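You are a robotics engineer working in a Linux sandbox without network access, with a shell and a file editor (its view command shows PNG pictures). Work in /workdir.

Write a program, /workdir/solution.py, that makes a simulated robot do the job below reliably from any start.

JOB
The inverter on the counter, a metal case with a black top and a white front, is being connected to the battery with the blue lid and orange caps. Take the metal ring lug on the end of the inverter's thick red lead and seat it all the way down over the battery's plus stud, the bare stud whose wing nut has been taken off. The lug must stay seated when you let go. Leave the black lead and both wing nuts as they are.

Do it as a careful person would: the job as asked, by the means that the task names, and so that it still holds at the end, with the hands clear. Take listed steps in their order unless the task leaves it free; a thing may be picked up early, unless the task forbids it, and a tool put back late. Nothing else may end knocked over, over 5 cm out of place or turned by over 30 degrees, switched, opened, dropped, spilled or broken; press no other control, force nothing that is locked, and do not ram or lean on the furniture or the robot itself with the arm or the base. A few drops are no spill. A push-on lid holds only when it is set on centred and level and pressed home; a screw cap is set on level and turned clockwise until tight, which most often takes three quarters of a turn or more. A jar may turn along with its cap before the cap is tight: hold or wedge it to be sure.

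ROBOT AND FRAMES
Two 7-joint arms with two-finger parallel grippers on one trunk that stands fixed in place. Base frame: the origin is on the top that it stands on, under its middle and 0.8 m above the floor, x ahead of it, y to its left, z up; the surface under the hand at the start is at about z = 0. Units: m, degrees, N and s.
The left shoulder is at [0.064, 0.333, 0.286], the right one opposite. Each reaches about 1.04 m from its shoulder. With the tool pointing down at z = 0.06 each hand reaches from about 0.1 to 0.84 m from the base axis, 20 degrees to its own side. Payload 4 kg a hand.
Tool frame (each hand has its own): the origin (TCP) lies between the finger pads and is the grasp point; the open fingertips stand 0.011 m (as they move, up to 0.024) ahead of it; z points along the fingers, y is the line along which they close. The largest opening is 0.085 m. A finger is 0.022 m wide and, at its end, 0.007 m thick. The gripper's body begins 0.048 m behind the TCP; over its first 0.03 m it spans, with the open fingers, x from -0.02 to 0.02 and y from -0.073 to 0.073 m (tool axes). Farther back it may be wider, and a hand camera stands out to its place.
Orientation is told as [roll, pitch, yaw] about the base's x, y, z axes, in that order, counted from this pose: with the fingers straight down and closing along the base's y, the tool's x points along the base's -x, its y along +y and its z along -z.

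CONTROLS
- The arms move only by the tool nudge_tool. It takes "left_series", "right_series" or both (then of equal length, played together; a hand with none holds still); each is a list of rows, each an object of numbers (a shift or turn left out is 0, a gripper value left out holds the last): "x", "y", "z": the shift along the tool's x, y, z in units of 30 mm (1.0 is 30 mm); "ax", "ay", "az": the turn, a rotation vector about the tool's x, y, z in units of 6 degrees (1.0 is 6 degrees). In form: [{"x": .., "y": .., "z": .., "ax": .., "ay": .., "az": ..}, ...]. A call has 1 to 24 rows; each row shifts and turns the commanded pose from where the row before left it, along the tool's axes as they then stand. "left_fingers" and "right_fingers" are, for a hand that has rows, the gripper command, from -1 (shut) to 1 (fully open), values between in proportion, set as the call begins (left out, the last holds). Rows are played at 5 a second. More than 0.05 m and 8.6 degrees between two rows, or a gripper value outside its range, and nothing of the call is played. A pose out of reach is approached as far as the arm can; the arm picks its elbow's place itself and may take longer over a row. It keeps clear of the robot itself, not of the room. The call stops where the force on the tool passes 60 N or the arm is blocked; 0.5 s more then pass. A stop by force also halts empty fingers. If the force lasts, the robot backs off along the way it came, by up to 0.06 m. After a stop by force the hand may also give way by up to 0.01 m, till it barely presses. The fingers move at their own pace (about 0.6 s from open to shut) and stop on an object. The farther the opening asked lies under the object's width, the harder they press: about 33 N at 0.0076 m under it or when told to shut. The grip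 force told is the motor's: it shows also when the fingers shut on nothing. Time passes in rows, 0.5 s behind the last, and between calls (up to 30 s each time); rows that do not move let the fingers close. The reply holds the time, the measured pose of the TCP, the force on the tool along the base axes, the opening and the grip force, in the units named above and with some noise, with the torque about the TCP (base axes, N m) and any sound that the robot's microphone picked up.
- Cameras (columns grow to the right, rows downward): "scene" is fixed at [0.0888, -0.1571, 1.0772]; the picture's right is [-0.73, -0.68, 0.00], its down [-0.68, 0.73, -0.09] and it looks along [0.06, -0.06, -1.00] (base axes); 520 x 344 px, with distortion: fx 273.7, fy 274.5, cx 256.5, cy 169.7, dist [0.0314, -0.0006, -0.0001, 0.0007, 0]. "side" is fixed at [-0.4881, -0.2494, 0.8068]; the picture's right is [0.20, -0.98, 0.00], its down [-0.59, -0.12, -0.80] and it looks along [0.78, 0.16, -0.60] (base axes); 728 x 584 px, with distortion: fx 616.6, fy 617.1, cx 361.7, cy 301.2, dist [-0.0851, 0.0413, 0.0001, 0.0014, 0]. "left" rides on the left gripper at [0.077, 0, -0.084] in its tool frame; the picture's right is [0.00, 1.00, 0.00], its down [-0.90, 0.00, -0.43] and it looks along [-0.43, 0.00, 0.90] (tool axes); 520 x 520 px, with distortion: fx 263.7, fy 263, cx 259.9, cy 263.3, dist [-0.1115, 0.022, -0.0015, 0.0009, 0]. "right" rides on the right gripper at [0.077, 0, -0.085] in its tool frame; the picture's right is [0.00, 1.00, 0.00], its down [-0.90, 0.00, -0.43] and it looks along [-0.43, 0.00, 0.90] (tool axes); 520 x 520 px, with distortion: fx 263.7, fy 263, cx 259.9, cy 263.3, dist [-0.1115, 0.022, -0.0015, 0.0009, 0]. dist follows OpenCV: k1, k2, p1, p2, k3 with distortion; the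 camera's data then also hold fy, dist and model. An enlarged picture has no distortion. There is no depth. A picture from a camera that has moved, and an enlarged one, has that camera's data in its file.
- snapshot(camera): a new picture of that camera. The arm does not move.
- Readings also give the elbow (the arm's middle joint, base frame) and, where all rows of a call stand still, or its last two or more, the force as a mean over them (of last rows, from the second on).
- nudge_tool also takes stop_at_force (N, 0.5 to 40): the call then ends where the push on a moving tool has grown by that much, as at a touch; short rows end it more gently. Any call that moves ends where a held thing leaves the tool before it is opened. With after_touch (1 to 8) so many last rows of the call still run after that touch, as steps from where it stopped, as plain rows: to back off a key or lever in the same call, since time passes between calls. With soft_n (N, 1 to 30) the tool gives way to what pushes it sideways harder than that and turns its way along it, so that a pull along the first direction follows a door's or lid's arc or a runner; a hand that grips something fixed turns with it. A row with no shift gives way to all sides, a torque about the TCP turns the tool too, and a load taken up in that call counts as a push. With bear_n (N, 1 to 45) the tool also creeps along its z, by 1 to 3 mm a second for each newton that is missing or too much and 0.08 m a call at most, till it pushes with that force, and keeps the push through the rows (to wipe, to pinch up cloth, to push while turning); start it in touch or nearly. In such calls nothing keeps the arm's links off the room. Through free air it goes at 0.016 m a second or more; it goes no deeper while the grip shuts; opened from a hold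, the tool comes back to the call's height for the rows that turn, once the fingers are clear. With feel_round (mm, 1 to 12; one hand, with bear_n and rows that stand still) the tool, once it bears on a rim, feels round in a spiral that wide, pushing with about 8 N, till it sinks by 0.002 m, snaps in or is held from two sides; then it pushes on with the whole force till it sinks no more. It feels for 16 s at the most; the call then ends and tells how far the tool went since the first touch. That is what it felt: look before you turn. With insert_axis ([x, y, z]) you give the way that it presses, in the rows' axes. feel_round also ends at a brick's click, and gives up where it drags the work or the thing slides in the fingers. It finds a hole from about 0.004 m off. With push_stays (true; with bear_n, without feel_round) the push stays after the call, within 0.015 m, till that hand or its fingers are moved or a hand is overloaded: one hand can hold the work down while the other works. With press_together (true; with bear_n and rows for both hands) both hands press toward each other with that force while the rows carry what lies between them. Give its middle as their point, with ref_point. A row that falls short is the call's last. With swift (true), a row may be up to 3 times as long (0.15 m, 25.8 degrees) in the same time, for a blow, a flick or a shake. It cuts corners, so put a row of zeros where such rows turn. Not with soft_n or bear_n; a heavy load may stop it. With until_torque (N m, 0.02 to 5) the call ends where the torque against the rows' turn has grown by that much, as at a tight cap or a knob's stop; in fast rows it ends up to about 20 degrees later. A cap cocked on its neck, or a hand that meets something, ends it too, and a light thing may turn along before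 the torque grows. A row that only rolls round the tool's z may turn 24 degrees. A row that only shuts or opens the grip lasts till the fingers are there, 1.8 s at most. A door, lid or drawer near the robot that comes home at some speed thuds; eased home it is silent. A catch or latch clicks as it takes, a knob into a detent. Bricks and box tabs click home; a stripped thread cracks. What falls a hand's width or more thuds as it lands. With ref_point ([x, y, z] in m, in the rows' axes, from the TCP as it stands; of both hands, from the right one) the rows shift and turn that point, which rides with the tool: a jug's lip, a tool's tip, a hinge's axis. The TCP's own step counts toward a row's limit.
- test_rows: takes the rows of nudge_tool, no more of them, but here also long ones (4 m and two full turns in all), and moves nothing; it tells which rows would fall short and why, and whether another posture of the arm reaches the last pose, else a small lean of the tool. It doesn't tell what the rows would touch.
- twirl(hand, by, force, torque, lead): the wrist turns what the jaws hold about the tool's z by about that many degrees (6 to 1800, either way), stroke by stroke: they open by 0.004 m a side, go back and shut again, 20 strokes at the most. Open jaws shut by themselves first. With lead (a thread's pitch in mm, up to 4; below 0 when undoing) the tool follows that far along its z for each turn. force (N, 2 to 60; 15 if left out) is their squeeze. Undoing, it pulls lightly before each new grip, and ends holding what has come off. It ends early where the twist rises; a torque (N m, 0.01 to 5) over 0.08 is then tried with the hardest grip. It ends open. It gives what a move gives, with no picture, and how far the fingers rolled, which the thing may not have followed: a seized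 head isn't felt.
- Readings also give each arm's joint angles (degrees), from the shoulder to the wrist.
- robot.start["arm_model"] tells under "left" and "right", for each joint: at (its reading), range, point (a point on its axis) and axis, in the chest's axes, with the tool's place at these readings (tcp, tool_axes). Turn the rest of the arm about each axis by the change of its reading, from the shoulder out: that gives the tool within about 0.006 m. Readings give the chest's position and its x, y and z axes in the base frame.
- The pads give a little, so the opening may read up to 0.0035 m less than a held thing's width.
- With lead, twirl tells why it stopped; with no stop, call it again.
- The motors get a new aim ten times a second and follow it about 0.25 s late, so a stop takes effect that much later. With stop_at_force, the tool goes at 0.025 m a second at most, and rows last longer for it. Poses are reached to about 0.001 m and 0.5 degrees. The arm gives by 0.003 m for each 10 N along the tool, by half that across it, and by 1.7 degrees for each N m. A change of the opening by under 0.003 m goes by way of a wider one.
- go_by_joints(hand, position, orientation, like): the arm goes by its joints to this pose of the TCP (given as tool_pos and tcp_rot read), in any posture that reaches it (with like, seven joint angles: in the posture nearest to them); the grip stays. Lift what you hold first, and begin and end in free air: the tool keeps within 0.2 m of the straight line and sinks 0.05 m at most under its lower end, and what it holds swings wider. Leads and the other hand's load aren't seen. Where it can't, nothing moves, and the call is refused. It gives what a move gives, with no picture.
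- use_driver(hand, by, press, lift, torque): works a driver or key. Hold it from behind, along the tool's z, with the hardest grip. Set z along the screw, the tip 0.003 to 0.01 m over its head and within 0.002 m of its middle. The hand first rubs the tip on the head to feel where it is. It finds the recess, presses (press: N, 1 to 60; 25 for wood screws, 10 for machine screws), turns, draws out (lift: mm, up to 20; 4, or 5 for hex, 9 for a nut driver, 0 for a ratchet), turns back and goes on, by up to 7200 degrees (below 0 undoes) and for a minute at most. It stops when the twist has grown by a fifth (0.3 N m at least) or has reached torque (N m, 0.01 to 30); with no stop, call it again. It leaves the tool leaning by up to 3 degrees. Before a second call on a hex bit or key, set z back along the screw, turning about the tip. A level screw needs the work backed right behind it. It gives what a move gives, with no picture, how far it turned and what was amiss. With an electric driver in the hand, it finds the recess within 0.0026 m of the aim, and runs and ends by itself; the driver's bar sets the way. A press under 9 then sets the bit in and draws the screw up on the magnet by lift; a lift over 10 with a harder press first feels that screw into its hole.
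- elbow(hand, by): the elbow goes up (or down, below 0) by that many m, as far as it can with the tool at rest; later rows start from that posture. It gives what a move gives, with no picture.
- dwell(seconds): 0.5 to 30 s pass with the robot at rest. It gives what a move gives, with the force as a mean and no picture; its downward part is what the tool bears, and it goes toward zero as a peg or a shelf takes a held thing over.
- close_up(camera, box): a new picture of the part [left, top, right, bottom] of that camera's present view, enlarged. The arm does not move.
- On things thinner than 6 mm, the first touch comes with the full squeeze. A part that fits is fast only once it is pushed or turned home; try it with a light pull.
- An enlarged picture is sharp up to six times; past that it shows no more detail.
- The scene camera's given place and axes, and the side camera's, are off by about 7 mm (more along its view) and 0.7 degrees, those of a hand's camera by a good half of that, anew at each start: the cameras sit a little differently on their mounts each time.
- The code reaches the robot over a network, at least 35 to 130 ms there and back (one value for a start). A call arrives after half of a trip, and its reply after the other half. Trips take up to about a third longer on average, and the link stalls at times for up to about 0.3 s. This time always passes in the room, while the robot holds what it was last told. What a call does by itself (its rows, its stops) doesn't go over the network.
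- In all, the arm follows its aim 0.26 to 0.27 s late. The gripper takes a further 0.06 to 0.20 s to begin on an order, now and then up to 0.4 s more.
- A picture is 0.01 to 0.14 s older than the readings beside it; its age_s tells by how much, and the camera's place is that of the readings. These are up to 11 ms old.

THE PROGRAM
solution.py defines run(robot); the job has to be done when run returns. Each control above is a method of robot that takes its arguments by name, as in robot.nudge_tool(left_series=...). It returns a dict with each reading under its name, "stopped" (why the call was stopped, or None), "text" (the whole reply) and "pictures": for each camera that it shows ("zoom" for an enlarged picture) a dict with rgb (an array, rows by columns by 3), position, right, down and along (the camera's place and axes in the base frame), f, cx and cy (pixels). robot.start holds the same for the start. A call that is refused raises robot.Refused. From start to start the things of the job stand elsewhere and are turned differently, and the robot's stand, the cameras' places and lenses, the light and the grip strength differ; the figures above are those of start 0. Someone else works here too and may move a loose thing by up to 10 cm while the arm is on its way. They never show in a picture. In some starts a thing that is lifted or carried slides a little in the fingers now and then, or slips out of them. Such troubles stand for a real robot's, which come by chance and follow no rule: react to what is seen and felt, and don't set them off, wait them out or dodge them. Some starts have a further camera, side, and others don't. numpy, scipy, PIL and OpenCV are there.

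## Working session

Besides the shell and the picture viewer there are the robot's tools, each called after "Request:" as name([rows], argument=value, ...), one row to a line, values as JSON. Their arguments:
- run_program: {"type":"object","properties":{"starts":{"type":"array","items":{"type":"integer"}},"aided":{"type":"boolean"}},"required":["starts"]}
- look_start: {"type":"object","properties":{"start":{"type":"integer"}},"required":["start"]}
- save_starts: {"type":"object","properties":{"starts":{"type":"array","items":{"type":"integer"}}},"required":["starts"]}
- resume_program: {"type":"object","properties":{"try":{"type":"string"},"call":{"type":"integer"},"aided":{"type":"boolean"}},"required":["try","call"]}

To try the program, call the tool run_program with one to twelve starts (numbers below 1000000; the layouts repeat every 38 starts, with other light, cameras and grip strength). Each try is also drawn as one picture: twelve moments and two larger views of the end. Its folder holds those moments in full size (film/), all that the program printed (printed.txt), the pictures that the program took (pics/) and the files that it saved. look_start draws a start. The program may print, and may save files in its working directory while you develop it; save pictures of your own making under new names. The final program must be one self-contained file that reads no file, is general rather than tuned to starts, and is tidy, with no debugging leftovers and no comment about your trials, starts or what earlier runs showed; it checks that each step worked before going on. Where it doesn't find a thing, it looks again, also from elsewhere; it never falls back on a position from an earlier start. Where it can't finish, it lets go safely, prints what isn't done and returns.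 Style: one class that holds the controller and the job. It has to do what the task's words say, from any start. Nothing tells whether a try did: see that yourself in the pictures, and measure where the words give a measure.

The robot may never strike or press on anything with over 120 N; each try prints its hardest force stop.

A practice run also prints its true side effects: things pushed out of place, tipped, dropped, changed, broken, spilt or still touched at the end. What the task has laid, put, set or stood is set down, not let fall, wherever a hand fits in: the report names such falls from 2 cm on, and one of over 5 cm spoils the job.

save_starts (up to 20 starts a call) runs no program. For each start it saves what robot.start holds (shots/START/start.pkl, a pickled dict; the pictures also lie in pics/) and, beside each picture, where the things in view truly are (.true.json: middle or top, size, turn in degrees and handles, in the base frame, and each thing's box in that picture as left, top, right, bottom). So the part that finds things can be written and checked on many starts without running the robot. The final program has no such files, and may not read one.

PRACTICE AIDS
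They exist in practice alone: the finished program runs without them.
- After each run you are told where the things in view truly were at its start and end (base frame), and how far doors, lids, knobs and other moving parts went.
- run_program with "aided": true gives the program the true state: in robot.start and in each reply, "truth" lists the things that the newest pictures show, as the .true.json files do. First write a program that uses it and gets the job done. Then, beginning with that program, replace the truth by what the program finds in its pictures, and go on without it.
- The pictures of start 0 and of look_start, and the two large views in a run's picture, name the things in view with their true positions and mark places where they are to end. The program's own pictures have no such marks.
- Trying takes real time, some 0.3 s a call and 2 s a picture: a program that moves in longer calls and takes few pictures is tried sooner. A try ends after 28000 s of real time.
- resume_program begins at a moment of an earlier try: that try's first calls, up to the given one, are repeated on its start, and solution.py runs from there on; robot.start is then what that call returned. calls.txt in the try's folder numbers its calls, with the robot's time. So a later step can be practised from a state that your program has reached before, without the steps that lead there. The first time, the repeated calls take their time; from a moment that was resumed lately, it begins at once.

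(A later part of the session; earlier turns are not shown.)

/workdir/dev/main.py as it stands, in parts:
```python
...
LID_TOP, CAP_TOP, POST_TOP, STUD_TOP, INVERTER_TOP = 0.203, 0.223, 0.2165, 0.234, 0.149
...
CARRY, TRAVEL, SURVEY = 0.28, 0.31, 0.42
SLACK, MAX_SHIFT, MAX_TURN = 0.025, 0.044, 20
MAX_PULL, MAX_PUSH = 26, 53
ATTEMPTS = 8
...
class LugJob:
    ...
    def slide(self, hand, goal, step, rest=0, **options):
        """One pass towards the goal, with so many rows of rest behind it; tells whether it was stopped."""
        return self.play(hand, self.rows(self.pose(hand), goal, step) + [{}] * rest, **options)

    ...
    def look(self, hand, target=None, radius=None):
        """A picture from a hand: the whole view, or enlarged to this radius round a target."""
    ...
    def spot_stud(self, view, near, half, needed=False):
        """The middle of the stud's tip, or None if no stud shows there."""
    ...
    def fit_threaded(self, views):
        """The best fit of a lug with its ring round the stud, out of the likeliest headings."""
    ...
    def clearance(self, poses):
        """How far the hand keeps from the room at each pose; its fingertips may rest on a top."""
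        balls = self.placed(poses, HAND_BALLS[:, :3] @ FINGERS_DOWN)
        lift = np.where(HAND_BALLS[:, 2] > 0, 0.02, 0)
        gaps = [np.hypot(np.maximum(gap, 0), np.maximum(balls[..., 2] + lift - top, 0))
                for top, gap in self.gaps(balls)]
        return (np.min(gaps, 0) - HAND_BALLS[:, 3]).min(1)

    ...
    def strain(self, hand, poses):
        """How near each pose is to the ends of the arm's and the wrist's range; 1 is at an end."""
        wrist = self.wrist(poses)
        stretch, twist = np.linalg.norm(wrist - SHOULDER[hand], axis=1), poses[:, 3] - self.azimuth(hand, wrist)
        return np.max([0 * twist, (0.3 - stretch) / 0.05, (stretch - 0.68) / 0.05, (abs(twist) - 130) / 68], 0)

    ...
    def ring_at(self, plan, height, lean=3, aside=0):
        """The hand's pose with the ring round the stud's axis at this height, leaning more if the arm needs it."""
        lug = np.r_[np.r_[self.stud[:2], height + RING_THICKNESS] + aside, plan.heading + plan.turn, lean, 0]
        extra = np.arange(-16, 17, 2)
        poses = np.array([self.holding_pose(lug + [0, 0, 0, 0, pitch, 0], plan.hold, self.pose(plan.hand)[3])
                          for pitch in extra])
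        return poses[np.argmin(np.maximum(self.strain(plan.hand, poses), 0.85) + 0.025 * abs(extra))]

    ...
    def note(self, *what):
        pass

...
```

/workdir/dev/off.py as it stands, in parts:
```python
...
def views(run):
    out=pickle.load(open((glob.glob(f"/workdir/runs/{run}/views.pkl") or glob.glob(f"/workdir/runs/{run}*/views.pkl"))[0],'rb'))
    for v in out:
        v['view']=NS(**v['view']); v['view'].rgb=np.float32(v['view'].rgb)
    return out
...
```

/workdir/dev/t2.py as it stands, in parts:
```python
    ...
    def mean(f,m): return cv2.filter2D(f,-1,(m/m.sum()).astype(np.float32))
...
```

```bash
cd /workdir; sed -n 800,1200p dev/main.py; cat dev/mk.sh; cat dev/wrap.py
```

```text
            for plan in self.grasps(lug, [hand], goal)[:20]:
                if self.can_follow(hand, plan.route[3:0:-1] + plan.route):
                    self.note("plan", vars(plan), 0)
                    return plan, lug
        raise Setback("there is no room to grasp the lug")

    def pick_up(self, plan, lug):
        """Grasps the lug by its sleeve, moving up towards the ring where the lead is in the way."""
        hand = plan.hand
        self.travel(hand, plan.route[3])
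        self.grip(hand, (0.022 if hand in self.mount_error else 0.03) + 0.025 * np.tan(np.radians(abs(plan.skew))))
        for pose in plan.route[2:0:-1]:
            self.move(hand, pose + 0.03 * UP, stop_at_force=12)
        view = self.look(hand, self.sleeve(lug, 0.5), 0.045)
        seen, _ = self.fit(lambda poses: self.lug_likeness(view, poses), lug, [0.012, 0.012, 0.0002, 15, 1, 1])
        seen, score = self.fit_lug([view], seen, [0.003, 0.003, 0.0005, 8, 8, 15])
        self.note("close lug", seen, score)
        if score < 0.45 and self.sight(hand, self.pose(hand), lug[:3]) < RING_RADIUS:
            seen = lug
        elif score < 0.28:
            raise Setback("the lug is no longer where it was")
        sleeve = self.sleeve(seen)
        plan.grasp[:2] += (sleeve - self.sleeve(lug))[:2]
        for ahead in np.arange(0, 0.012 - plan.ahead, 0.0055):
            grasp = plan.grasp + np.r_[ahead * self.direction(seen[3]), 0, 0, 0]
            self.move(hand, grasp + 0.05 * UP, within=0.001)
            self.sink(hand, grasp + 0.008 * UP, 3, 0.014)
            if self.pose(hand)[2] < grasp[2] + 0.011 and self.feel(hand, grasp - 0.007 * UP, 4):
                self.slide(hand, self.pose(hand) + 0.0005 * UP, 1)
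            self.note("landed", [ahead, self.pose(hand) - grasp], 0)
            if self.pose(hand)[2] < grasp[2] + 0.0015:
                break
        if self.pose(hand)[2] > grasp[2] + 0.005:
            raise Setback("the fingers do not get down beside the lug's sleeve")
        self.grip(hand, 0)
        self.note("grasped", [self.pose(hand), self.state[hand + "_finger_gap"], self.state[hand + "_finger_force"]], 0)
        if not self.holding(hand):
            raise Setback("the fingers did not close on the lug's sleeve")
        plan.grasp = self.pose(hand)
        plan.route[1] = plan.grasp + 0.03 * UP
        self.trail = [plan.grasp]
        across = self.axes(plan.grasp)[:, 1]
        held = np.r_[sleeve - across * ((sleeve - plan.grasp[:3]) @ across), plan.heading, seen[4], 0]
        held[:3] -= self.axes(held) @ SLEEVE
        plan.hold = self.relative(plan.grasp, held)

    def carry(self, plan, route):
        for pose in route:
            if abs(pose - self.trail[-1]).max() > 0.012:
                self.tow(plan.hand, pose)
                self.trail.append(pose)
                self.note("carry", [self.pose(plan.hand), self.state[plan.hand + "_ft_force"]], 0)

    def lay_out(self, lug):
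        """Moves a lug that lies too cramped for a good grasp out to the open counter."""
        plan, lug = self.plan_grasp(lug, self.open_spot())
        self.pick_up(plan, lug)
        self.carry(plan, plan.route[1:])
        self.feel(plan.hand, self.pose(plan.hand) - 0.016 * UP, 4)
        self.trail = []
        self.let_go()

    def held_lug(self, hand, hold, place=None, within=None, otherwise=None):
        """Measures how the lug has slid and turned in the hand; touch may have told the ring's `place` in part."""
        pose = self.pose(hand)
        guess = self.as_pose(pose[:3] + self.axes(pose) @ hold[:3], self.axes(pose) @ self.axes(hold), 0)
        view = self.look(hand, guess[:3], 0.03)
        width = 0.012 if hold[0] < 0 else 1

        def moved(changes):
            poses = guess + changes
            poses[:, :3] = self.sleeve(guess) + np.einsum("nij,nj->ni", self.axes(poses), changes[:, :3] - SLEEVE)
            return poses

        def score(changes, probes):
            poses = moved(changes)
            doubt = np.log1p((changes / [0.004, 0.002, 0.002, 4, 12, 12]) ** 2).sum(1)
            if place is not None:
                doubt = doubt / 3 + (((poses[:, :3] - place) / within) ** 2).sum(1)
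            return self.ring_outline(view, poses, probes, width) - 0.015 * doubt

        for spread in ([0.005, 0.002, 0.003, 1, 10, 20], [0.012, 0.003, 0.006, 1, 40, 45]):
            change, _ = self.fit(lambda changes: score(changes, (0.0006, 0.0015)), np.zeros(6), spread)
            change, best = self.fit(lambda changes: score(changes, (0.00015, 0.0004)), change,
                                    [0.003, 0.002, 0.003, 1, 6, 10])
            self.note("held", moved(change[None])[0], np.r_[best, change[:3] * 1000, change[3:]])
            if best > 0.42:
                return self.relative(pose, moved(change[None])[0])
        if otherwise is None:
            raise Setback("the ring is not seen in the hand")
        return otherwise

    def hooked(self, hand, heading):
        """Tells by a light pull to the side whether the stud is in the ring."""
        pose = self.pose(hand)
        met = self.feel(hand, self.shifted(hand, 0.006 * self.direction(heading + 90)), 4, 0.001)
        self.note("hooked", [met, self.pose(hand) - pose], 0)
        self.slide(hand, pose, 0.002)
        return met

    def ring_at(self, plan, height, lean=3, aside=0):
        """The hand's pose with the ring round the stud's axis at this height, leaning more if the arm needs it."""
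        lug = np.r_[np.r_[self.stud[:2], height + RING_THICKNESS] + aside, plan.heading + plan.turn, lean, 0]
        extra = np.arange(-16, 17, 2)
        poses = np.array([self.holding_pose(lug + [0, 0, 0, 0, pitch, 0], plan.hold, self.pose(plan.hand)[3])
                          for pitch in extra])
        return poses[np.argmin(np.maximum(self.strain(plan.hand, poses), 0.85) + 0.025 * abs(extra))]

    def bear(self, hand, force, **options):
        down = self.tool_axes(self.pose(hand)).T @ [0, 0, -1]
        self.play(hand, [{}] * 14, bear_n=force, insert_axis=down.tolist(), **options)

    def thread(self, plan):
        """Lowers the ring over the stud, feeling round for it where the ring lands on its tip."""
        hand, heading = plan.hand, plan.heading + plan.turn
        plan.hold = self.held_lug(hand, plan.hold)
        self.tow(hand, self.ring_at(plan, STUD_TOP + 0.012, aside=-0.05 * self.direction(heading)))
        stud = self.spot_stud(self.look(hand, self.stud, 0.025), self.stud, 0.012, True)
        if np.linalg.norm(stud - self.stud) > 0.0015:
            self.stud = stud
        self.trail.append(self.ring_at(plan, STUD_TOP + 0.012))
        self.tow(hand, self.trail[-1], 0.0015)
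        self.note("over", [self.pose(hand) - self.trail[-1], self.state[hand + "_ft_force"]], 0)

        def depth():
            return self.ring_at(plan, STUD_TOP)[2] - self.pose(hand)[2]

        for tries in range(5):
            plan.hold = self.held_lug(hand, plan.hold)
            self.move(hand, self.ring_at(plan, STUD_TOP + 0.008), step=0.004, within=0.0015)
            met = self.sink(hand, self.ring_at(plan, STUD_TOP - 0.011), 3.5)
            self.note("down", [met, self.pose(hand) - self.ring_at(plan, STUD_TOP), self.state[hand + "_ft_force"]], 0)
            if met and depth() < 0.005:
                if tries:
                    self.bear(hand, 6, feel_round=3)
                    self.note("felt", [self.state["text"][:0], self.state["stopped"], self.pose(hand) - self.ring_at(plan, STUD_TOP)], 0)
                else:
                    plan.hold = self.held_lug(hand, plan.hold, self.stud + [0, 0, RING_THICKNESS], (1, 1, 0.0004))
            if depth() > 0.005 and (self.snapped or self.hooked(hand, heading)):
                self.trail = []
                return
            self.move(hand, self.pose(hand) + (max(depth(), 0) + 0.006) * UP, step=0.004)
        raise Setback("the ring did not go over the stud")

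    def snap_on(self, plan):
        """Pushes the ring down on the post, rocking it till it snaps home, and tries it with a light pull."""
        hand, heard, pull = plan.hand, len(self.sounds), 0
        for lean, give in ((3, 0.005), (7, 0.006)):
            if not self.snapped and len(self.sounds) == heard and self.holding(hand):
                self.slide(hand, self.ring_at(plan, POST_TOP + 0.003, lean), 0.003, 1)
                plan.hold = self.held_lug(hand, plan.hold, self.stud, (0.001, 0.001, 1), plan.hold)
                above = self.ring_at(plan, POST_TOP + 0.003, lean)
                self.slide(hand, above, 0.003, 3)
                pull = np.clip(-self.state[hand + "_ft_force"][2], 0, 10)
                flat = POST_TOP + RING_THICKNESS + SLEEVE[2] - (self.axes(above) @ self.sleeve(plan.hold))[2]
                self.slide(hand, np.r_[above[:2], flat - give, above[3:]], 0.004, 2)
                self.note("pushed", [(lean, 0), self.pose(hand) - np.r_[above[:2], flat, above[3:]], pull, self.state[hand + "_ft_force"], self.snapped], 0)
        for _ in range(14):
            lacking = self.state[hand + "_ft_force"][2] + pull + 4
            if self.snapped and lacking > 0:
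                rise = np.clip(0.0003 * lacking, 0.0012, 0.004)
                self.slide(hand, self.pose(hand) + rise * UP, 0.001, 2)
        self.note("pulled", [plan.heading + plan.turn, self.state[hand + "_ft_force"], self.snapped], 0)

    def swivel(self, plan, turn):
        """Turns the threaded lug about the stud, and tells whether the arm and the lead allow it."""
        hand = plan.hand
        for step in np.linspace(plan.turn, turn, int(abs(turn - plan.turn) / 7) + 2)[1:]:
            before, plan.turn = plan.turn, step
            goal = self.ring_at(plan, POST_TOP + 0.003)
            if self.strain(hand, goal[None])[0] > 1 or self.clearance(goal[None])[0] < 0.004 \
                    or self.slide(hand, goal, 0.003, 1) \
                    or abs(self.state[hand + "_ft_torque"][2]) > 0.8:
                self.note("no swivel", [step, self.strain(hand, goal[None]), self.clearance(goal[None]), self.state[hand + "_ft_torque"]], 0)
                plan.turn = before
                return self.snapped
            if self.snapped:
                break
        return True

    def fasten(self, plan):
        """Pushes the ring home and lets go. While it snaps but pops off again, it is tried at a new heading."""
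        hand, first, pitch, firm = plan.hand, plan.turn, plan.hold[4], True
        side = self.first_side(plan.heading + first)
        for way in (side, -side):
            for turn in first + way * np.arange(0, 141, 20):
                heard = len(self.sounds)
                if any(abs(self.wrap(plan.heading + turn - heading)) < 10 for heading in self.tried):
                    continue
                if self.snapped or not firm or not self.swivel(plan, turn):
                    break
                self.tried.append(plan.heading + plan.turn)
                self.snap_on(plan)
                firm = len(self.sounds) > heard and abs(plan.hold[4] - pitch) < 18
        if firm and not self.snapped:
            self.tried = []
        if self.snapped:
            self.slide(hand, self.pose(hand) - 0.003 * UP, 0.001)
        else:
            self.bear(hand, 4)
        for gap in (0.016, 0.035):
            self.grip(hand, gap)
        self.slide(hand, self.pose(hand) + 0.04 * UP, 0.004)

    def lug_on_stud(self, hand):
        """The pose of a lug whose ring is on the stud, seen from two sides, or None."""
        self.grip(hand, 0.06)
        views = []
        for twist in (-45, 45):
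            self.travel(hand, self.upright(hand, self.stud, TRAVEL - 0.01, twist))
            views.append(self.look(hand, self.stud - [0, 0, 0.012], 0.055))
        lug, score = self.fit_threaded(views)
        self.note("on stud", lug, score)
        return lug if score > 0.34 else None

    def press_home(self, hand, heading):
        """Presses the ring down with a fingertip on either side of the stud; tells whether it lay under them."""
        seated = self.upright(hand, self.stud, POST_TOP + RING_THICKNESS + FINGERTIP, 0)
        seated[3] += (heading - seated[3] + 90) % 180 - 90
        self.travel(hand, seated + 0.03 * UP)
        self.grip(hand, 0.0115)
        self.sink(hand, seated + 0.003 * UP, 8, 0.004)
        self.feel(hand, seated - 0.008 * UP, 20, 0.001)
        height = self.pose(hand)[2] - seated[2]
        self.note("pressed", [height, self.pose(hand) - seated, self.state[hand + "_ft_force"], self.snapped], 0)
        self.play(hand, [{}] * 8)
        self.slide(hand, self.pose(hand) + 0.012 * UP, 0.0004)
        self.slide(hand, seated + 0.03 * UP, 0.001)
        return height > -RING_THICKNESS / 2

    def take_off(self, plan, lug):
        """Takes hold of a lug that hangs loose on the stud, for it to be laid back where it was picked up."""
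        hand, near = plan.hand, plan.route[-1][3]
        heading = near + self.wrap(lug[3] - plan.hold[3] - near)
        grasp = np.r_[self.sleeve(lug, 0.9)[:2], LID_TOP + FINGERTIP + 0.004, heading, 0, 0]
        self.travel(hand, grasp + 0.045 * UP)
        self.grip(hand, 0.03)
        self.feel(hand, grasp, 4)
        self.grip(hand, 0)
        self.trail = plan.route + [grasp + 0.045 * UP]

    def seat(self, plan):
        """Presses the ring home, on its high side, till it stays flat on the post with the hand away."""
        misses = 0
        for turn in (0, 45, -45, None):
            lug = self.lug_on_stud(plan.hand)
            normal = np.array([1, 0, 0]) if lug is None else self.axes(lug)[:, 2]
            if self.snapped and lug is not None and lug[2] + RING_RADIUS * np.hypot(*normal[:2]) < POST_TOP + 0.0065:
                return
            if turn is None or misses > (lug is not None):
                break
            misses = 0 if self.press_home(plan.hand, self.bearing(normal) + 90 + turn) else misses + 1
        if lug is not None and not self.snapped:
            self.take_off(plan, lug)
        raise Setback("the ring does not stay down on the post")

    def shove(self, thing, box, key, towards, distance):
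        """Slides a box by this distance with shut fingers, pushing on the face behind its point `key`."""
        angle = thing[2] + 90 * round((self.bearing(towards - key) - thing[2]) / 90)
        way, across = self.direction(angle), self.direction(angle + 90)
        depth, width = box.half[::1 if round((angle - thing[2]) / 90) % 2 == 0 else -1]
        middle = self.point_on(thing, 0, 0, box.push_height)
        place = middle - (depth + 0.04) * way + np.clip((key - middle) @ across, 0.02 - width, width - 0.02) * across
        starts = {hand: self.upright(hand, place, place[2], 0) for hand in SHOULDER}
        for pose in starts.values():
            pose[3] += (angle - pose[3] + 90) % 180 - 90
        hand = min(self.free_hands(), key=lambda hand: self.strain(hand, starts[hand][None])[0])
        self.make_room(hand, [place, middle])
        self.travel(hand, starts[hand] + 0.06 * UP)
        self.grip(hand, 0)
        self.move(hand, starts[hand], stop_at_force=8)
        if not self.feel(hand, self.shifted(hand, 0.05 * way), 4):
            raise Setback("a thing to be eased closer is no longer where it was")
        touch, stroke = self.pose(hand), way + [0, 0, box.lift]
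        for _ in range(24):
            moved, force = (self.pose(hand) - touch)[:3], np.linalg.norm(self.state[hand + "_ft_force"])
            step = min(distance - moved @ way, 0.008 if force < 38 else 0.003)
            self.note("  push", [moved, self.state[hand + "_ft_force"]], 0)
            if step < 0.002 or moved[2] > 0.032 or force > MAX_PUSH \
                    or self.slide(hand, self.shifted(hand, step * stroke), 0.002):
                break
        self.slide(hand, self.shifted(hand, -0.035 * way), 0.01)

    def leeway(self, name):
        """How far the battery or the inverter is still to be eased towards the other for the lead to reach."""
        distance = min(self.lead_needed(self.stud) + SLACK - LEAD_LENGTH, MAX_SHIFT - np.linalg.norm(self.eased[name][:2]))
        return distance if distance > 0.006 and abs(self.eased[name][2]) < MAX_TURN else 0

    def ease(self, name, plan=None):
        """Eases the battery or the inverter closer; a lead that is held is kept taut, so that it cannot get under."""
        box, find = (BATTERY, self.find_battery) if name == "battery" else (INVERTER, self.find_inverter)
        for _ in range(6):
            self.note("lacking", [name, self.lead_needed(self.stud), self.leeway(name), self.eased[name]], 0)
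            if not self.leeway(name):
                return
            if plan:
                self.feel(plan.hand, self.ring_at(plan, STUD_TOP + 0.016), 6, 0.004)
                self.note("taut", [self.pose(plan.hand), self.state[plan.hand + "_ft_force"]], 0)
            before, ends = getattr(self, name), [self.stud, self.point_on(self.inverter, *LEAD_EXIT)]
            self.shove(before, box, *(ends if box is BATTERY else ends[::-1]), self.leeway(name))
            find()
            after = getattr(self, name)
            self.eased[name] += self.point_on(after, box.middle, 0, self.wrap(after[2] - before[2])) \
                - self.point_on(before, box.middle, 0)

    def note(self, *what):
        pass

    def let_go(self):
        """Sets a held lug down where it was picked up, and raises the hands upright out of the work."""
        for hand in SHOULDER:
            if self.holding(hand):
                for pose in self.trail[::-1]:
                    if self.clearance(pose[None])[0] > 0:
                        self.slide(hand, pose, 0.005, stop_at_force=15)
            if self.state[hand + "_finger_force"] > 5:
                self.grip(hand, max(0.022, self.state[hand + "_finger_gap"] + 0.008))
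            pose = self.pose(hand)
            if pose[2] < TRAVEL - 0.03:
                self.play(hand, self.rows(pose, np.r_[pose[:2], TRAVEL - 0.03, pose[3:]], 0.02))
            if abs(pose[4:]).max() > 5:
                self.slide(hand, np.r_[pose[:2], TRAVEL, pose[3], 0, 0], 0.02)
        self.trail = []

    def prepare(self):
        """Finds the things and makes room and slack where they lack; gives the grasp and the lug's pose."""
        self.find_battery()
        if self.inverter is None:
            self.find_inverter()
        lug = self.find_lug()
        if self.cramped(lug):
            self.lay_out(lug)
            lug = self.find_lug()
        if self.leeway("battery"):
            self.ease("battery")
            lug = self.find_lug()
        plan, lug = self.plan_grasp(lug)
        if self.leeway("inverter") and plan.hand == self.pusher():
            self.ease("inverter")
            return self.plan_grasp(self.find_lug())
        return plan, lug

    def bring_over(self, plan):
        """Carries the lug up to the stud, the other hand easing the inverter after it if the lead is too short."""
        self.carry(plan, plan.route[1:-1])
        if self.leeway("inverter") and plan.hand != self.pusher():
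            self.ease("inverter", plan)
            self.make_room(plan.hand, [self.stud])
        self.carry(plan, plan.route[-1:])

    def attempt(self):
        if self.threaded is None or self.lug_on_stud(self.threaded.hand) is None:
            self.threaded, self.sounds = None, []
            plan, lug = self.prepare()
            self.pick_up(plan, lug)
            self.bring_over(plan)
            self.thread(plan)
            self.threaded = plan
            self.fasten(plan)
        self.seat(self.threaded)

    def run(self):
        for _ in range(ATTEMPTS):
            try:
                self.attempt()
                print("Done: the red lug is seated on the plus stud.")
                return
            except (Setback, self.robot.Refused) as setback:
                reason = setback
                self.note("SETBACK", str(setback), 0)
                self.let_go()
        print(f"Not done: the red lug is not seated on the plus stud, as {reason}.")


def run(robot):
    LugJob(robot).run()
#!/bin/sh
cd /workdir && cat dev/main.py dev/wrap.py | sed "s/^ATTEMPTS = 8/ATTEMPTS = ${1:-2}/" > solution.py && python3 -c "import ast;ast.parse(open('solution.py').read())"


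# ---- development wrapper
import traceback, time, pickle
np.set_printoptions(precision=4, suppress=True, linewidth=220)
class Spy:
    def __init__(s, robot):
        s._r = robot; s.start = robot.start; s.Refused = robot.Refused; s.truth = {}; s.n = 0; s.take(robot.start)
    def take(s, o):
        t = o.get('truth')
        if t:
            for x in (t['things'] if isinstance(t, dict) else t): s.truth[x['name']] = x
    def __getattr__(s, k):
        f = getattr(s._r, k)
        def g(**a):
            o = f(**a); s.n += 1; s.take(o)
            for x in o['text'].split('\n'):
                if x.startswith('heard'): print(f'[{s.n}]', x, file=Dev.log)
            if o.get('stopped') and 'as was asked' not in o['stopped']: print(f'[{s.n}] stopped', o['stopped'][:150], file=Dev.log)
            return o
        return g
class Dev(LugJob):
    log = None
    def note(s, name, what, score):
        t = s.robot.truth; extra = ''
        l, b = t.get("shut inverter's red lug"), t.get('blue test battery')
        if name == 'battery' and b: extra = f"err {(what[:2]-b['centre'][:2])*1000} {s.wrap(what[2]-b['yaw']):.1f}"
        if name == 'stud' and b: extra = f"err {(what[:2]-s.point_on([*b['centre'][:2],b['yaw']],*PLUS)[:2])*1000}"
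        if name == 'plan': what = f"{what['hand']} cost {what['cost']:.1f} gap {what['gap']:.3f} grasp {what['grasp']} flip {what['hold'][0] < 0} skew {what['skew']} turn {what['turn']:.0f}"
        if name in ('lug', 'close lug', 'held', 'on stud') and l:
            c = what[:3] + s.axes(what) @ [-0.0185, 0, 0.0022]
            extra = f"err {np.round((c-l['centre'])*1000,1)} {s.wrap(what[3]-l['yaw']):.1f} tilt {l['tilt']}"
        if name == 'candidates': what = ' '.join(f"{p[:4]}{sc:.2f}" for p, sc in what)
        if name == 'test': what = what.replace('\n', ' ')[:400]
        if isinstance(what, list): what = ' '.join(str(np.round(w, 4) if isinstance(w, (np.ndarray, float)) else w)[:90] for w in what)
        print(f"[{s.robot.n} {s.state['clock']}] {name}: {what} | {np.round(score, 2)} {extra}", file=s.log, flush=True)
    def look(s, hand, target=None, radius=None):
        v = super().look(hand, target, radius)
        import inspect as I
        d = dict(vars(v)); d['rgb'] = np.uint8(d['rgb'])
        s.views.append(dict(n=s.robot.n, who=I.stack()[1].function, hand=hand, view=d, target=target, pose=s.pose(hand), truth=dict(s.robot.truth),
                            inverter=s.inverter, battery=s.battery, stud=s.stud, joints=s.state[hand+'_joint angles']))
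        return v
def run(robot):
    Dev.log = open('log.txt', 'w')
    job = Dev(Spy(robot)); job.views = []
    try:
        job.run()
        l = job.robot.truth.get("shut inverter's red lug")
        job.note('END', f"snapped {job.snapped} {l and (l['centre'], l['yaw'], l['tilt'])}", 0)
    except Exception:
        traceback.print_exc(file=Dev.log); print(traceback.format_exc()[-200:])
    finally:
        pickle.dump(job.views, open('views.pkl', 'wb')); Dev.log.close()
```

```bash
cd /workdir; cat dev/an.py; ls runs | tail -30; for d in $(ls -d runs/0[4-6]*/*/ 2>/dev/null | head -0); do echo $d; done; ls runs/063*
```

```text
"""an.py run : one or two lines per try"""
import sys,glob,re
for d in sorted(glob.glob(f'/workdir/runs/{sys.argv[1]}*'),key=lambda d:int(d.split('start')[1])):
    out=[]
    for l in open(d+'/log.txt'):
        l=re.sub(r' +',' ',l.strip()).replace('[ ','['); n=l[1:].split()[0].rstrip(']') if l else ''
        m=re.search(r'plan: (\w)\w+ cost (\S+) gap (\S+) grasp \[(.*?)\] flip (\w)\w+ skew (\S+) turn (\S+)',l)
        if m: g=m[4].split(); out.append(f"PLAN {m[1]} c{m[2]} {'F' if m[5]=='T' else 'N'} sk{m[6]} p{float(g[4]):.0f} r{float(g[5]):.0f} t{m[7]}")
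        elif 'SETBACK' in l: out.append(f"{n}:SETBACK "+l.split('SETBACK: ')[1][:70].replace(' | 0',''))
        elif 'END' in l: out.append(f"{n}:END "+l.split('END: ')[1].replace(' | 0',''))
        elif 'heard' in l: out.append(l.split('heard: ')[1])
        elif '] stopped' in l: out.append(f"{n}:stop "+l.split('): ')[-1][:40])
        elif ' held:' in l:
            m=re.search(r'\| \[(\S+) .*err \[(.*?)\] \S+ tilt (\d+)',l)
            if m: out.append(f"h{m[1]}/e{max(abs(float(x)) for x in m[2].split()):.1f}/t{m[3]}")
        elif ' grasped:' in l: out.append('g'+'/'.join(l.split('] ')[-1].split()[:2]))
        elif 'landed:' in l: out.append('L%s/%.0f'%(l.split('landed: ')[1].split()[0],1000*float(l.split('[')[2].split()[2])))
        elif 'down:' in l: out.append('d%.0f'%(1000*float(l.split('[')[2].split()[2])))
        elif 'pushed:' in l:
            m=re.search(r'pushed: \((.*?)\) \[(.*?)\]',l); out.append('p(%s)%.1f'%(m[1].replace(' ',''),1000*float(m[2].split()[2])))
        elif 'pulled:' in l: out.append('@%.0f%s'%(float(l.split('pulled: ')[1].split()[0]),'HOLD' if 'True' in l else ''))
        elif 'no swivel' in l: out.append('noswivel'+l.split('no swivel:')[1][:-4])
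        elif 'lacking:' in l and (float(l.split('lacking: ')[1].split()[1])>0.4): w=l.split('lacking: ')[1]; out.append('K'+w[0]+w[w.index(' '):].replace(' | 0',''))
        elif 'over:' in l: out.append('F['+l.split('[')[-1].split(']')[0]+']')
        elif ' tug:' in l: out.append('T['+l.split('[')[-1].split(']')[0]+']')
        elif 'regrasp' in l: out.append('REGRASP')
        elif 'felt:' in l: out.append('felt%.0f'%(1000*float(l.split('[')[-1].split()[2])))
        elif 'hooked: False' in l: out.append('unhooked')
        elif 'pressed:' in l: out.append('P%.1f'%(1000*float(l.split('pressed: ')[1].split()[0])))
        elif 'on stud' in l: out.append('o'+l.split('| ')[1].split()[0])
        elif re.search(r'\] (close )?lug:',l):
            m=re.search(r'\| (\S+) err \[(.*?)\]',l)
            if m: out.append(f"l{m[1]}/e{max(abs(float(x)) for x in m[2].split()):.0f}")
        elif 'Error' in l or 'File' in l: out.append(l[:120])
        elif 'test:' in l and (not out or out[-1]!='x'): out.append('x')
    print(d.split('/')[-1],' '.join(out))
053_start21
053_start22
053_start23
053_start24
053_start33
053_start35
054_start1
054_start21
055_start1
055_start24
055_start26
056_start26
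057_start26
058_start20
058_start26
058_start32
058_start36
058_start37
059_start12
059_start22
059_start32
059_start36
060_start32
061_start32
062_start32
063_start16
063_start27
063_start28
063_start34
063_start62
runs/063_start16:
calls.txt
film
film.png
log.txt
pics
printed.txt
solution.py
views.pkl

runs/063_start27:
calls.txt
film
film.png
log.txt
pics
printed.txt
solution.py
views.pkl

runs/063_start28:
calls.txt
film
film.png
log.txt
pics
printed.txt
solution.py
views.pkl

runs/063_start34:
calls.txt
film
film.png
log.txt
pics
printed.txt
solution.py
views.pkl

runs/063_start62:
calls.txt
film
film.png
log.txt
pics
printed.txt
solution.py
views.pkl
```

```bash
cd /workdir; grep -l "lacking: inverter" -r runs --include=log.txt | sort | tail -14 | while read f; do echo $f; grep -E "lacking|taut|END" $f | cut -c1-200; done
```

```text
runs/051_start12/log.txt
[14 17.6] lacking: battery 0.3744 -0.0356 [0. 0. 0.] | 0 
[14 17.6] lacking: inverter 0.3744 -0.0356 [0. 0. 0.] | 0 
[61 135.0] END: snapped False ([0.136, -0.133, 0.006], 117.0, 2) | 0 
runs/051_start15/log.txt
[14 17.4] lacking: battery 0.5297 0.044 [0. 0. 0.] | 0 
[32 51.5] lacking: battery 0.4872 0.0016 [0.0085 0.0415 4.5   ] | 0 
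[32 51.5] lacking: inverter 0.4872 0.044 [0. 0. 0.] | 0 
[50 88.2] lacking: inverter 0.4539 0.0207 [ 0.0083 -0.0218 -6.5   ] | 0 
[66 120.3] lacking: inverter 0.4421 0.0123 [ 0.0116 -0.0295 -9.    ] | 0 
[80 149.5] lacking: inverter 0.4305 0.0048 [  0.0134  -0.0368 -11.5   ] | 0 
[147 302.5] END: snapped False ([0.116, -0.075, 0.009], -109.0, 30) | 0 
runs/051_start25/log.txt
[15 17.9] lacking: battery 0.3836 -0.0264 [0. 0. 0.] | 0 
[15 17.9] lacking: inverter 0.3836 -0.0264 [0. 0. 0.] | 0 
[120 236.3] END: snapped True ([0.283, -0.178, 0.221], -132.0, 0) | 0 
runs/053_start1/log.txt
[14 18.3] lacking: battery 0.5168 0.044 [0. 0. 0.] | 0 
[31 52.9] lacking: battery 0.4761 0.004 [0.   0.04 4.5 ] | 0 
[31 52.9] lacking: inverter 0.4761 0.044 [0. 0. 0.] | 0 
[47 85.2] lacking: inverter 0.4536 0.0253 [ 0.005 -0.018 -3.   ] | 0 
[63 116.3] lacking: inverter 0.4467 0.0225 [ 0.0084 -0.0198 -5.5   ] | 0 
[79 147.8] lacking: inverter 0.4432 0.0214 [ 0.0118 -0.0193 -7.5   ] | 0 
[95 180.0] lacking: inverter 0.4258 0.0095 [  0.015  -0.031 -11.   ] | 0 
[110 210.5] lacking: inverter 0.4187 0.0047 [  0.0163  -0.0358 -12.5   ] | 0 
[169 351.2] lacking: battery 0.414 0.004 [0.   0.04 4.5 ] | 0 
[169 351.2] lacking: inverter 0.414 0.004 [  0.0163  -0.0358 -12.5   ] | 0 
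[256 529.4] END: snapped False ([0.335, -0.177, 0.228], -48.0, 57) | 0 
runs/053_start15/log.txt
[13 17.3] lacking: battery 0.5297 0.044 [0. 0. 0.] | 0 
[34 55.3] lacking: battery 0.4872 0.0016 [0.0085 0.0415 4.5   ] | 0 
[34 55.3] lacking: inverter 0.4872 0.044 [0. 0. 0.] | 0 
[55 92.3] lacking: inverter 0.4646 0.0277 [ 0.0049 -0.0155 -4.    ] | 0 
[72 124.8] lacking: inverter 0.4549 0.0214 [ 0.0068 -0.0215 -6.    ] | 0 
[90 158.1] lacking: inverter 0.4375 0.0099 [  0.0116  -0.032  -10.    ] | 0 
[104 187.0] lacking: inverter 0.4309 0.0043 [  0.013   -0.0375 -11.    ] | 0 
[160 307.9] lacking: battery 0.4351 0.0016 [0.0085 0.0415 4.5   ] | 0 
[160 307.9] lacking: inverter 0.4351 0.0043 [  0.013   -0.0375 -11.    ] | 0 
[169 326.8] END: snapped False ([0.182, -0.189, 0.023], -76.0, 16) | 0 
runs/053_start21/log.txt
[14 18.3] lacking: battery 0.386 -0.024 [0. 0. 0.] | 0 
[14 18.3] lacking: inverter 0.386 -0.024 [0. 0. 0.] | 0 
[234 629.2] lacking: battery 0.387 -0.023 [0. 0. 0.] | 0 
[234 629.2] lacking: inverter 0.387 -0.023 [0. 0. 0.] | 0 
[425 1155.0] END: snapped False ([0.127, -0.086, 0.007], -68.0, 12) | 0 
runs/053_start22/log.txt
[14 18.1] lacking: battery 0.3836 -0.0264 [0. 0. 0.] | 0 
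[14 18.1] lacking: inverter 0.3836 -0.0264 [0. 0. 0.] | 0 
[281 810.8] END: snapped False ([0.197, -0.11, 0.017], -133.0, 2) | 0 
runs/053_start23/log.txt
[14 17.9] lacking: battery 0.3752 -0.0348 [0. 0. 0.] | 0 
[14 17.9] lacking: inverter 0.3752 -0.0348 [0. 0. 0.] | 0 
[106 215.2] END: snapped True ([0.281, -0.177, 0.221], -128.0, 0) | 0 
runs/053_start24/log.txt
[14 18.7] lacking: battery 0.3691 -0.0409 [0. 0. 0.] | 0 
[14 18.7] lacking: inverter 0.3691 -0.0409 [0. 0. 0.] | 0 
[81 170.2] lacking: battery 0.3693 -0.0407 [0. 0. 0.] | 0 
[81 170.2] lacking: inverter 0.3693 -0.0407 [0. 0. 0.] | 0 
[130 282.8] END: snapped False ([0.33, -0.117, 0.012], -82.0, 20) | 0 
runs/053_start33/log.txt
[14 17.7] lacking: battery 0.3794 -0.0306 [0. 0. 0.] | 0 
[14 17.7] lacking: inverter 0.3794 -0.0306 [0. 0. 0.] | 0 
[139 274.8] END: snapped True ([0.259, -0.177, 0.221], -53.0, 0) | 0 
runs/053_start35/log.txt
[14 18.1] lacking: battery 0.3698 -0.0402 [0. 0. 0.] | 0 
[14 18.1] lacking: inverter 0.3698 -0.0402 [0. 0. 0.] | 0 
[127 257.2] END: snapped True ([0.26, -0.176, 0.221], -59.0, 0) | 0 
runs/054_start1/log.txt
[23 35.1] lacking: battery 0.5169 0.044 [0. 0. 0.] | 0 
[39 75.2] lacking: battery 0.4751 0 [-0.0015  0.0415  4.5   ] | 0 
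[93 211.6] lacking: inverter 0.4709 0.044 [0. 0. 0.] | 0 
[113 246.6] lacking: inverter 0.4492 0.0289 [ 0.0084 -0.0125 -5.    ] | 0 
[135 284.5] lacking: inverter 0.4098 0 [  0.0163  -0.0403 -12.5   ] | 0 
[262 554.7] END: snapped False ([0.43, -0.256, 0.22], -66.0, 76) | 0 
runs/055_start1/log.txt
[23 34.9] lacking: battery 0.5168 0.044 [0. 0. 0.] | 0 
[39 73.4] lacking: battery 0.4777 0 [-0.0015  0.0385  4.5   ] | 0 
[94 197.5] lacking: inverter 0.4742 0.044 [0. 0. 0.] | 0 
[96 204.8] taut: [   0.4033   -0.2812    0.2758 -100.9      -3.6       0.    ] [1.3, 4.2, -3.2] | 0 
[120 244.1] lacking: inverter 0.42 0 [  0.0145  -0.0355 -11.    ] | 0 
[168 332.1] END: snapped True ([0.393, -0.339, 0.221], -102.0, 0) | 0 
runs/063_start34/log.txt
[21 30.3] lacking: battery 0.498 0.044 [0. 0. 0.] | 0 
[42 75.2] lacking: battery 0.4572 0 [0.0015 0.0415 4.    ] | 0 
[101 210.0] lacking: inverter 0.4557 0.044 [0. 0. 0.] | 0 
[102 215.2] taut: [  0.3858  -0.2623   0.2776  57.4    -15.1      2.8   ] [0.2, 5.3, -0.7] | 0 
[126 255.5] lacking: inverter 0.4123 0 [  0.0146  -0.0265 -10.    ] | 0 
[349 683.8] lacking: inverter 0.4268 0.0137 [  0.0146  -0.0265 -10.    ] | 0 
[350 689.1] taut: [   0.3689   -0.3069    0.2737 -123.5       4.       -0.7   ] [-1.2, 2.6, -0.6] | 0 
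[365 720.5] lacking: inverter 0.3985 0 [  0.0087  -0.04   -17.    ] | 0 
[470 898.8] END: snapped True ([0.35, -0.337, 0.221], -107.0, 0) | 0 
```

```bash
cd /workdir; cp dev/main.py dev/main_v7.py; python3 - <<'E'
import re
p='dev/main.py'; s=open(p).read()
s=s.replace("SLACK, MAX_SHIFT, MAX_TURN = 0.025, 0.044, 20\nMAX_PULL, MAX_PUSH = 26, 53","SLACK, MAX_SHIFT, MAX_TURN = 0.025, 0.044, 15\nMAX_SIDE_LOAD, MAX_PULL, MAX_PUSH = 18, 26, 53")
s=s.replace('''            views.append(self.look(hand, self.stud - [0, 0, 0.012], 0.055))
        lug, score = self.fit_threaded(views)''','''            views.append(self.look(hand, self.stud - [0, 0, 0.012], 0.055))
        tips = [tip for tip in (self.spot_stud(view, self.stud, 0.025) for view in views) if tip is not None]
        if len(tips) == 2 and np.linalg.norm(tips[0] - tips[1]) < 0.002 < np.linalg.norm(np.mean(tips, 0) - self.stud):
            self.stud = np.mean(tips, 0)
        lug, score = self.fit_threaded(views)''')
s=s.replace('''        hand = plan.hand
        for step in np.linspace(plan.turn, turn, int(abs(turn - plan.turn) / 7) + 2)[1:]:
            before, plan.turn = plan.turn, step
            goal = self.ring_at(plan, POST_TOP + 0.003)
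            if self.strain(hand, goal[None])[0] > 1 or self.clearance(goal[None])[0] < 0.004 \\
                    or self.slide(hand, goal, 0.003, 1) \\
                    or abs(self.state[hand + "_ft_torque"][2]) > 0.8:
                self.note("no swivel", [step, self.strain(hand, goal[None]), self.clearance(goal[None]), self.state[hand + "_ft_torque"]], 0)
''','''        hand = plan.hand

        def load():
            return max(np.hypot(*self.state[hand + "_ft_force"][:2]) / MAX_SIDE_LOAD, abs(self.state[hand + "_ft_torque"][2]) / 0.8)

        for step in np.linspace(plan.turn, turn, int(abs(turn - plan.turn) / 7) + 2)[1:]:
            before, plan.turn, allowed = plan.turn, step, max(1, load())
            goal = self.ring_at(plan, POST_TOP + 0.003)
            if self.strain(hand, goal[None])[0] > 1 or self.clearance(goal[None])[0] < 0.004 \\
                    or self.slide(hand, goal, 0.003, 1) or load() > allowed:
                self.note("no swivel", [step, self.strain(hand, goal[None]), self.clearance(goal[None]), self.state[hand + "_ft_force"], self.state[hand + "_ft_torque"]], 0)
''')
open(p,'w').write(s)
E
grep -h "pulled:" runs/05[3-9]*/log.txt runs/06*/log.txt | python3 -c "
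import sys,re,numpy as np
v=[]
for l in sys.stdin:
    m=re.search(r'\[([-\d.]+), ([-\d.]+), ([-\d.]+)\] (\w+)',l)
    if m: v.append((round(np.hypot(float(m[1]),float(m[2]))),m[4][0]))
print(' '.join(f'{a}{b}' for a,b in v))"; cat dev/pv.py; cat runs/063_start16/log.txt | cut -c1-200 | head -60
```

```text
1F 1F 2F 21F 14F 8F 2F 3F 2F 2F 11F 4F 2F 2F 1F 3F 4F 3F 5F 2T 2F 2F 2F 5T 1F 3F 4T 3F 2F 4T 3T 2F 1F 3F 5T 2F 4F 4F 1F 1F 3F 3F 1F 2F 3F 1F 1F 2F 1F 2F 3F 5F 3F 1F 1F 0F 2F 3T 4F 1F 3F 4F 2F 2F 6F 1F 2F 2F 4T 5F 11F 25F 7F 9F 26F 10F 11F 7F 9F 7T
"""pv.py out cols size run:n,n,n ...  montage of the program's own views"""
import sys; sys.path.insert(0,'/workdir/dev')
from off import *
out,cols,size=sys.argv[1],int(sys.argv[2]),int(sys.argv[3]); ims=[]
for a in sys.argv[4:]:
    run,ns=a.split(':'); vs=views(run+'/..' if 0 else run) if 0 else None
    vs=pickle.load(open(f'/workdir/runs/{run}/views.pkl','rb'))
    for n in ns.split(','):
        for v in vs:
            if (n.isdigit() and v['n']==int(n)) or v['who']==n:
                im=cv2.resize(np.ascontiguousarray(v['view']['rgb'][...,::-1]),(size,size),interpolation=cv2.INTER_AREA)
                cv2.putText(im,f"{run} {v['n']} {v['who']}",(3,14),0,0.45,(0,255,255),1); ims.append(im)
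while len(ims)%cols: ims.append(np.zeros_like(ims[0]))
cv2.imwrite(out,np.vstack([np.hstack(ims[i:i+cols]) for i in range(0,len(ims),cols)]))
[8 12.3] battery: [  0.321   -0.2895 270.    ] | 0.83 err [1.  0.5] 0.0
[14 16.2] inverter: [0.3115 0.1805 0.    ] | 0.76 
[19 23.8] candidates: [  0.3556  -0.0964   0.003  200.    ]0.41 [ 0.4226 -0.0853  0.003   0.    ]0.19 | 0 
[23 30.3] lug: [  0.3561  -0.0959   0.0068 199.6896   4.461   -0.0541] | 0.44 err [0.3 0.2 3.4] -0.3 tilt 4
[23 30.3] wound: -32.71778955230192 | 0 
[28 49.7] stud: [ 0.2709 -0.1929] | 0.74 err [ 0.8573 -0.9493]
[30 51.4] stud: [ 0.2714 -0.1936] | 0.79 err [ 1.398  -1.6239]
[32 55.6] stud: [ 0.2709 -0.1912] | 0.71 err [0.9359 0.8211]
[34 57.2] stud: [ 0.2714 -0.1916] | 0.83 err [1.4135 0.4391]
[36 61.5] stud: [ 0.2688 -0.1913] | 0.79 err [-1.188   0.7007]
[38 63.2] stud: [ 0.2692 -0.1914] | 0.73 err [-0.7972  0.6411]
[38 63.2] mount: [ 0.0001  0.0003 -0.0014  0.2164  0.3744 -0.0982  0.2704 -0.192 ] | [ 0.55  0.9   0.8  -0.18 -0.36 -0.68  0.15 -1.06  0.35  0.39 -1.49  0.63  0.03  0.12 -0.46  0.72  1.25 -0.33] 
[42 68.5] lug: [  0.357   -0.098    0.014  201.5062  -0.972   -3.3465] | 0.38 err [ 1.2 -1.3  8.8] 1.5 tilt 4
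[43 68.5] plan: left cost 1.3 gap 0.019 grasp [   0.3883   -0.0844    0.0365 -153.4938  -15.        3.    ] flip False skew 5.0 turn 24 | 0 
[48 88.8] close lug: [  0.3546  -0.0982   0.0146 202.1088   0.2429  -0.4817] | 0.44 err [-1.2 -1.2  9.9] 2.1 tilt 4
[54 104.5] landed: 0.0 [ 0.0003 -0.0008 -0.0064 -0.2062  0.1     0.1   ] | 0 
[55 106.1] grasped: [   0.3862   -0.0846    0.0301 -153.8     -14.9       3.1   ] 0.0105 34.6 | 0 
[57 109.2] carry: [   0.3857   -0.0842    0.0604 -153.9     -14.8       3.    ] [0.6, 1.0, -1.6] | 0 
[59 111.4] carry: [   0.3885   -0.084     0.0666 -153.5     -14.8       3.1   ] [-0.2, -0.8, -0.7] | 0 
[62 122.2] carry: [   0.3884   -0.0844    0.2797 -153.3     -15.        3.    ] [1.9, 3.0, -4.0] | 0 
[64 127.2] carry: [   0.3224   -0.126     0.28   -129.3     -14.7       2.9   ] [4.1, 4.5, -5.6] | 0 
[65 127.2] held: [   0.3015   -0.1548    0.2621 -128.6716    3.2141    9.8374] | [ 0.18  1.36  0.52 -0.81  0.37  2.77 10.03] err [ 0.7 -0.2  4.3] -0.7 tilt 17
[65 127.2] held: [   0.295    -0.1578    0.2883 -130.9144  -31.2899   -3.4968] | [  0.11  12.99  -0.46  -0.31  -1.87 -31.73  -3.3 ] err [-5.8 -5.1 19.6] -2.9 tilt 17
[65 127.2] SETBACK: the ring is not seen in the hand | 0 
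[77 164.1] battery: [  0.3195  -0.2895 270.    ] | 0.84 err [-0.5  0.5] 0.0
[80 168.4] candidates: [  0.3564  -0.091    0.003  190.    ]0.27 [  0.4105  -0.0997   0.003  330.    ]0.18 | 0 
[84 174.0] lug: [  0.3461  -0.0935   0.0264 209.4876   2.5796   1.407 ] | 0.26 err [-0.9 -1.5  5.5] -1.5 tilt 52
[88 178.4] lug: [  0.4232  -0.0902  -0.007  330.612   -1.1301   1.9807] | 0.16 err [ 44.    1.9 -29.1] 119.6 tilt 52
[91 182.8] candidates: [  0.3467  -0.0965   0.003  210.    ]0.33 [  0.4433  -0.0933   0.003  340.    ]0.29 [  0.4048  -0.0858   0.003  350.    ]0.28 | 0 
[96 188.1] lug: [  0.4287  -0.1047   0.0027 322.7129  -0.4778   5.5407] | 0.25 err [ 50.8 -10.7 -19.2] 111.7 tilt 52
[100 197.7] candidates: [  0.3574  -0.0895   0.003  190.    ]0.33 | 0 
[104 205.8] candidates: [  0.3584  -0.0855   0.003  220.    ]0.51 [  0.4428  -0.0875   0.003  160.    ]0.33 [  0.4862  -0.1175   0.003  310.    ]0.25 [  0.371   -0.1827   0.211  240.    ]0.23 [ 0.3853
[107 211.3] candidates: [  0.3285  -0.0939   0.003  210.    ]0.31 [  0.4191  -0.0867   0.003  340.    ]0.29 [ 0.4982 -0.0636  0.003  80.    ]0.27 | 0 
[111 216.1] lug: [  0.3342  -0.0913   0.029  198.5261  -0.6792   4.7419] | 0.24 err [-11.3  -2.3   6.9] -12.5 tilt 52
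[114 221.8] candidates: [  0.3487  -0.0746   0.003  220.    ]0.33 [ 0.5116 -0.0432  0.003  90.    ]0.27 [  0.4907  -0.0846   0.003  220.    ]0.24 [  0.3687  -0.1846   0.211  220.    ]0.30 [  0.3941  -
[118 226.3] lug: [  0.3693  -0.176    0.2377 212.2878  -1.5482   2.5757] | 0.14 err [ 21.9 -83.  215.4] 1.3 tilt 52
[123 235.1] candidates: [  0.3378  -0.0868   0.003  180.    ]0.28 [  0.5531  -0.0133   0.003  250.    ]0.28 [  0.4423  -0.0944   0.003  350.    ]0.27 | 0 
[128 241.5] lug: [  0.5449  -0.0271   0.0269 274.9771  -5.7777   9.8226] | 0.18 err [179.9  74.4   3.2] 64.0 tilt 52
[128 241.5] SETBACK: the red lug was not found | 0 
[128 241.5] END: snapped False ([0.363, -0.083, 0.024], -149.0, 52) | 0 
```

```bash
cd /workdir; python3 dev/pv.py /tmp/m.png 3 420 063_start16:19,42,48,65,80,84
```

```text
(no output)
```

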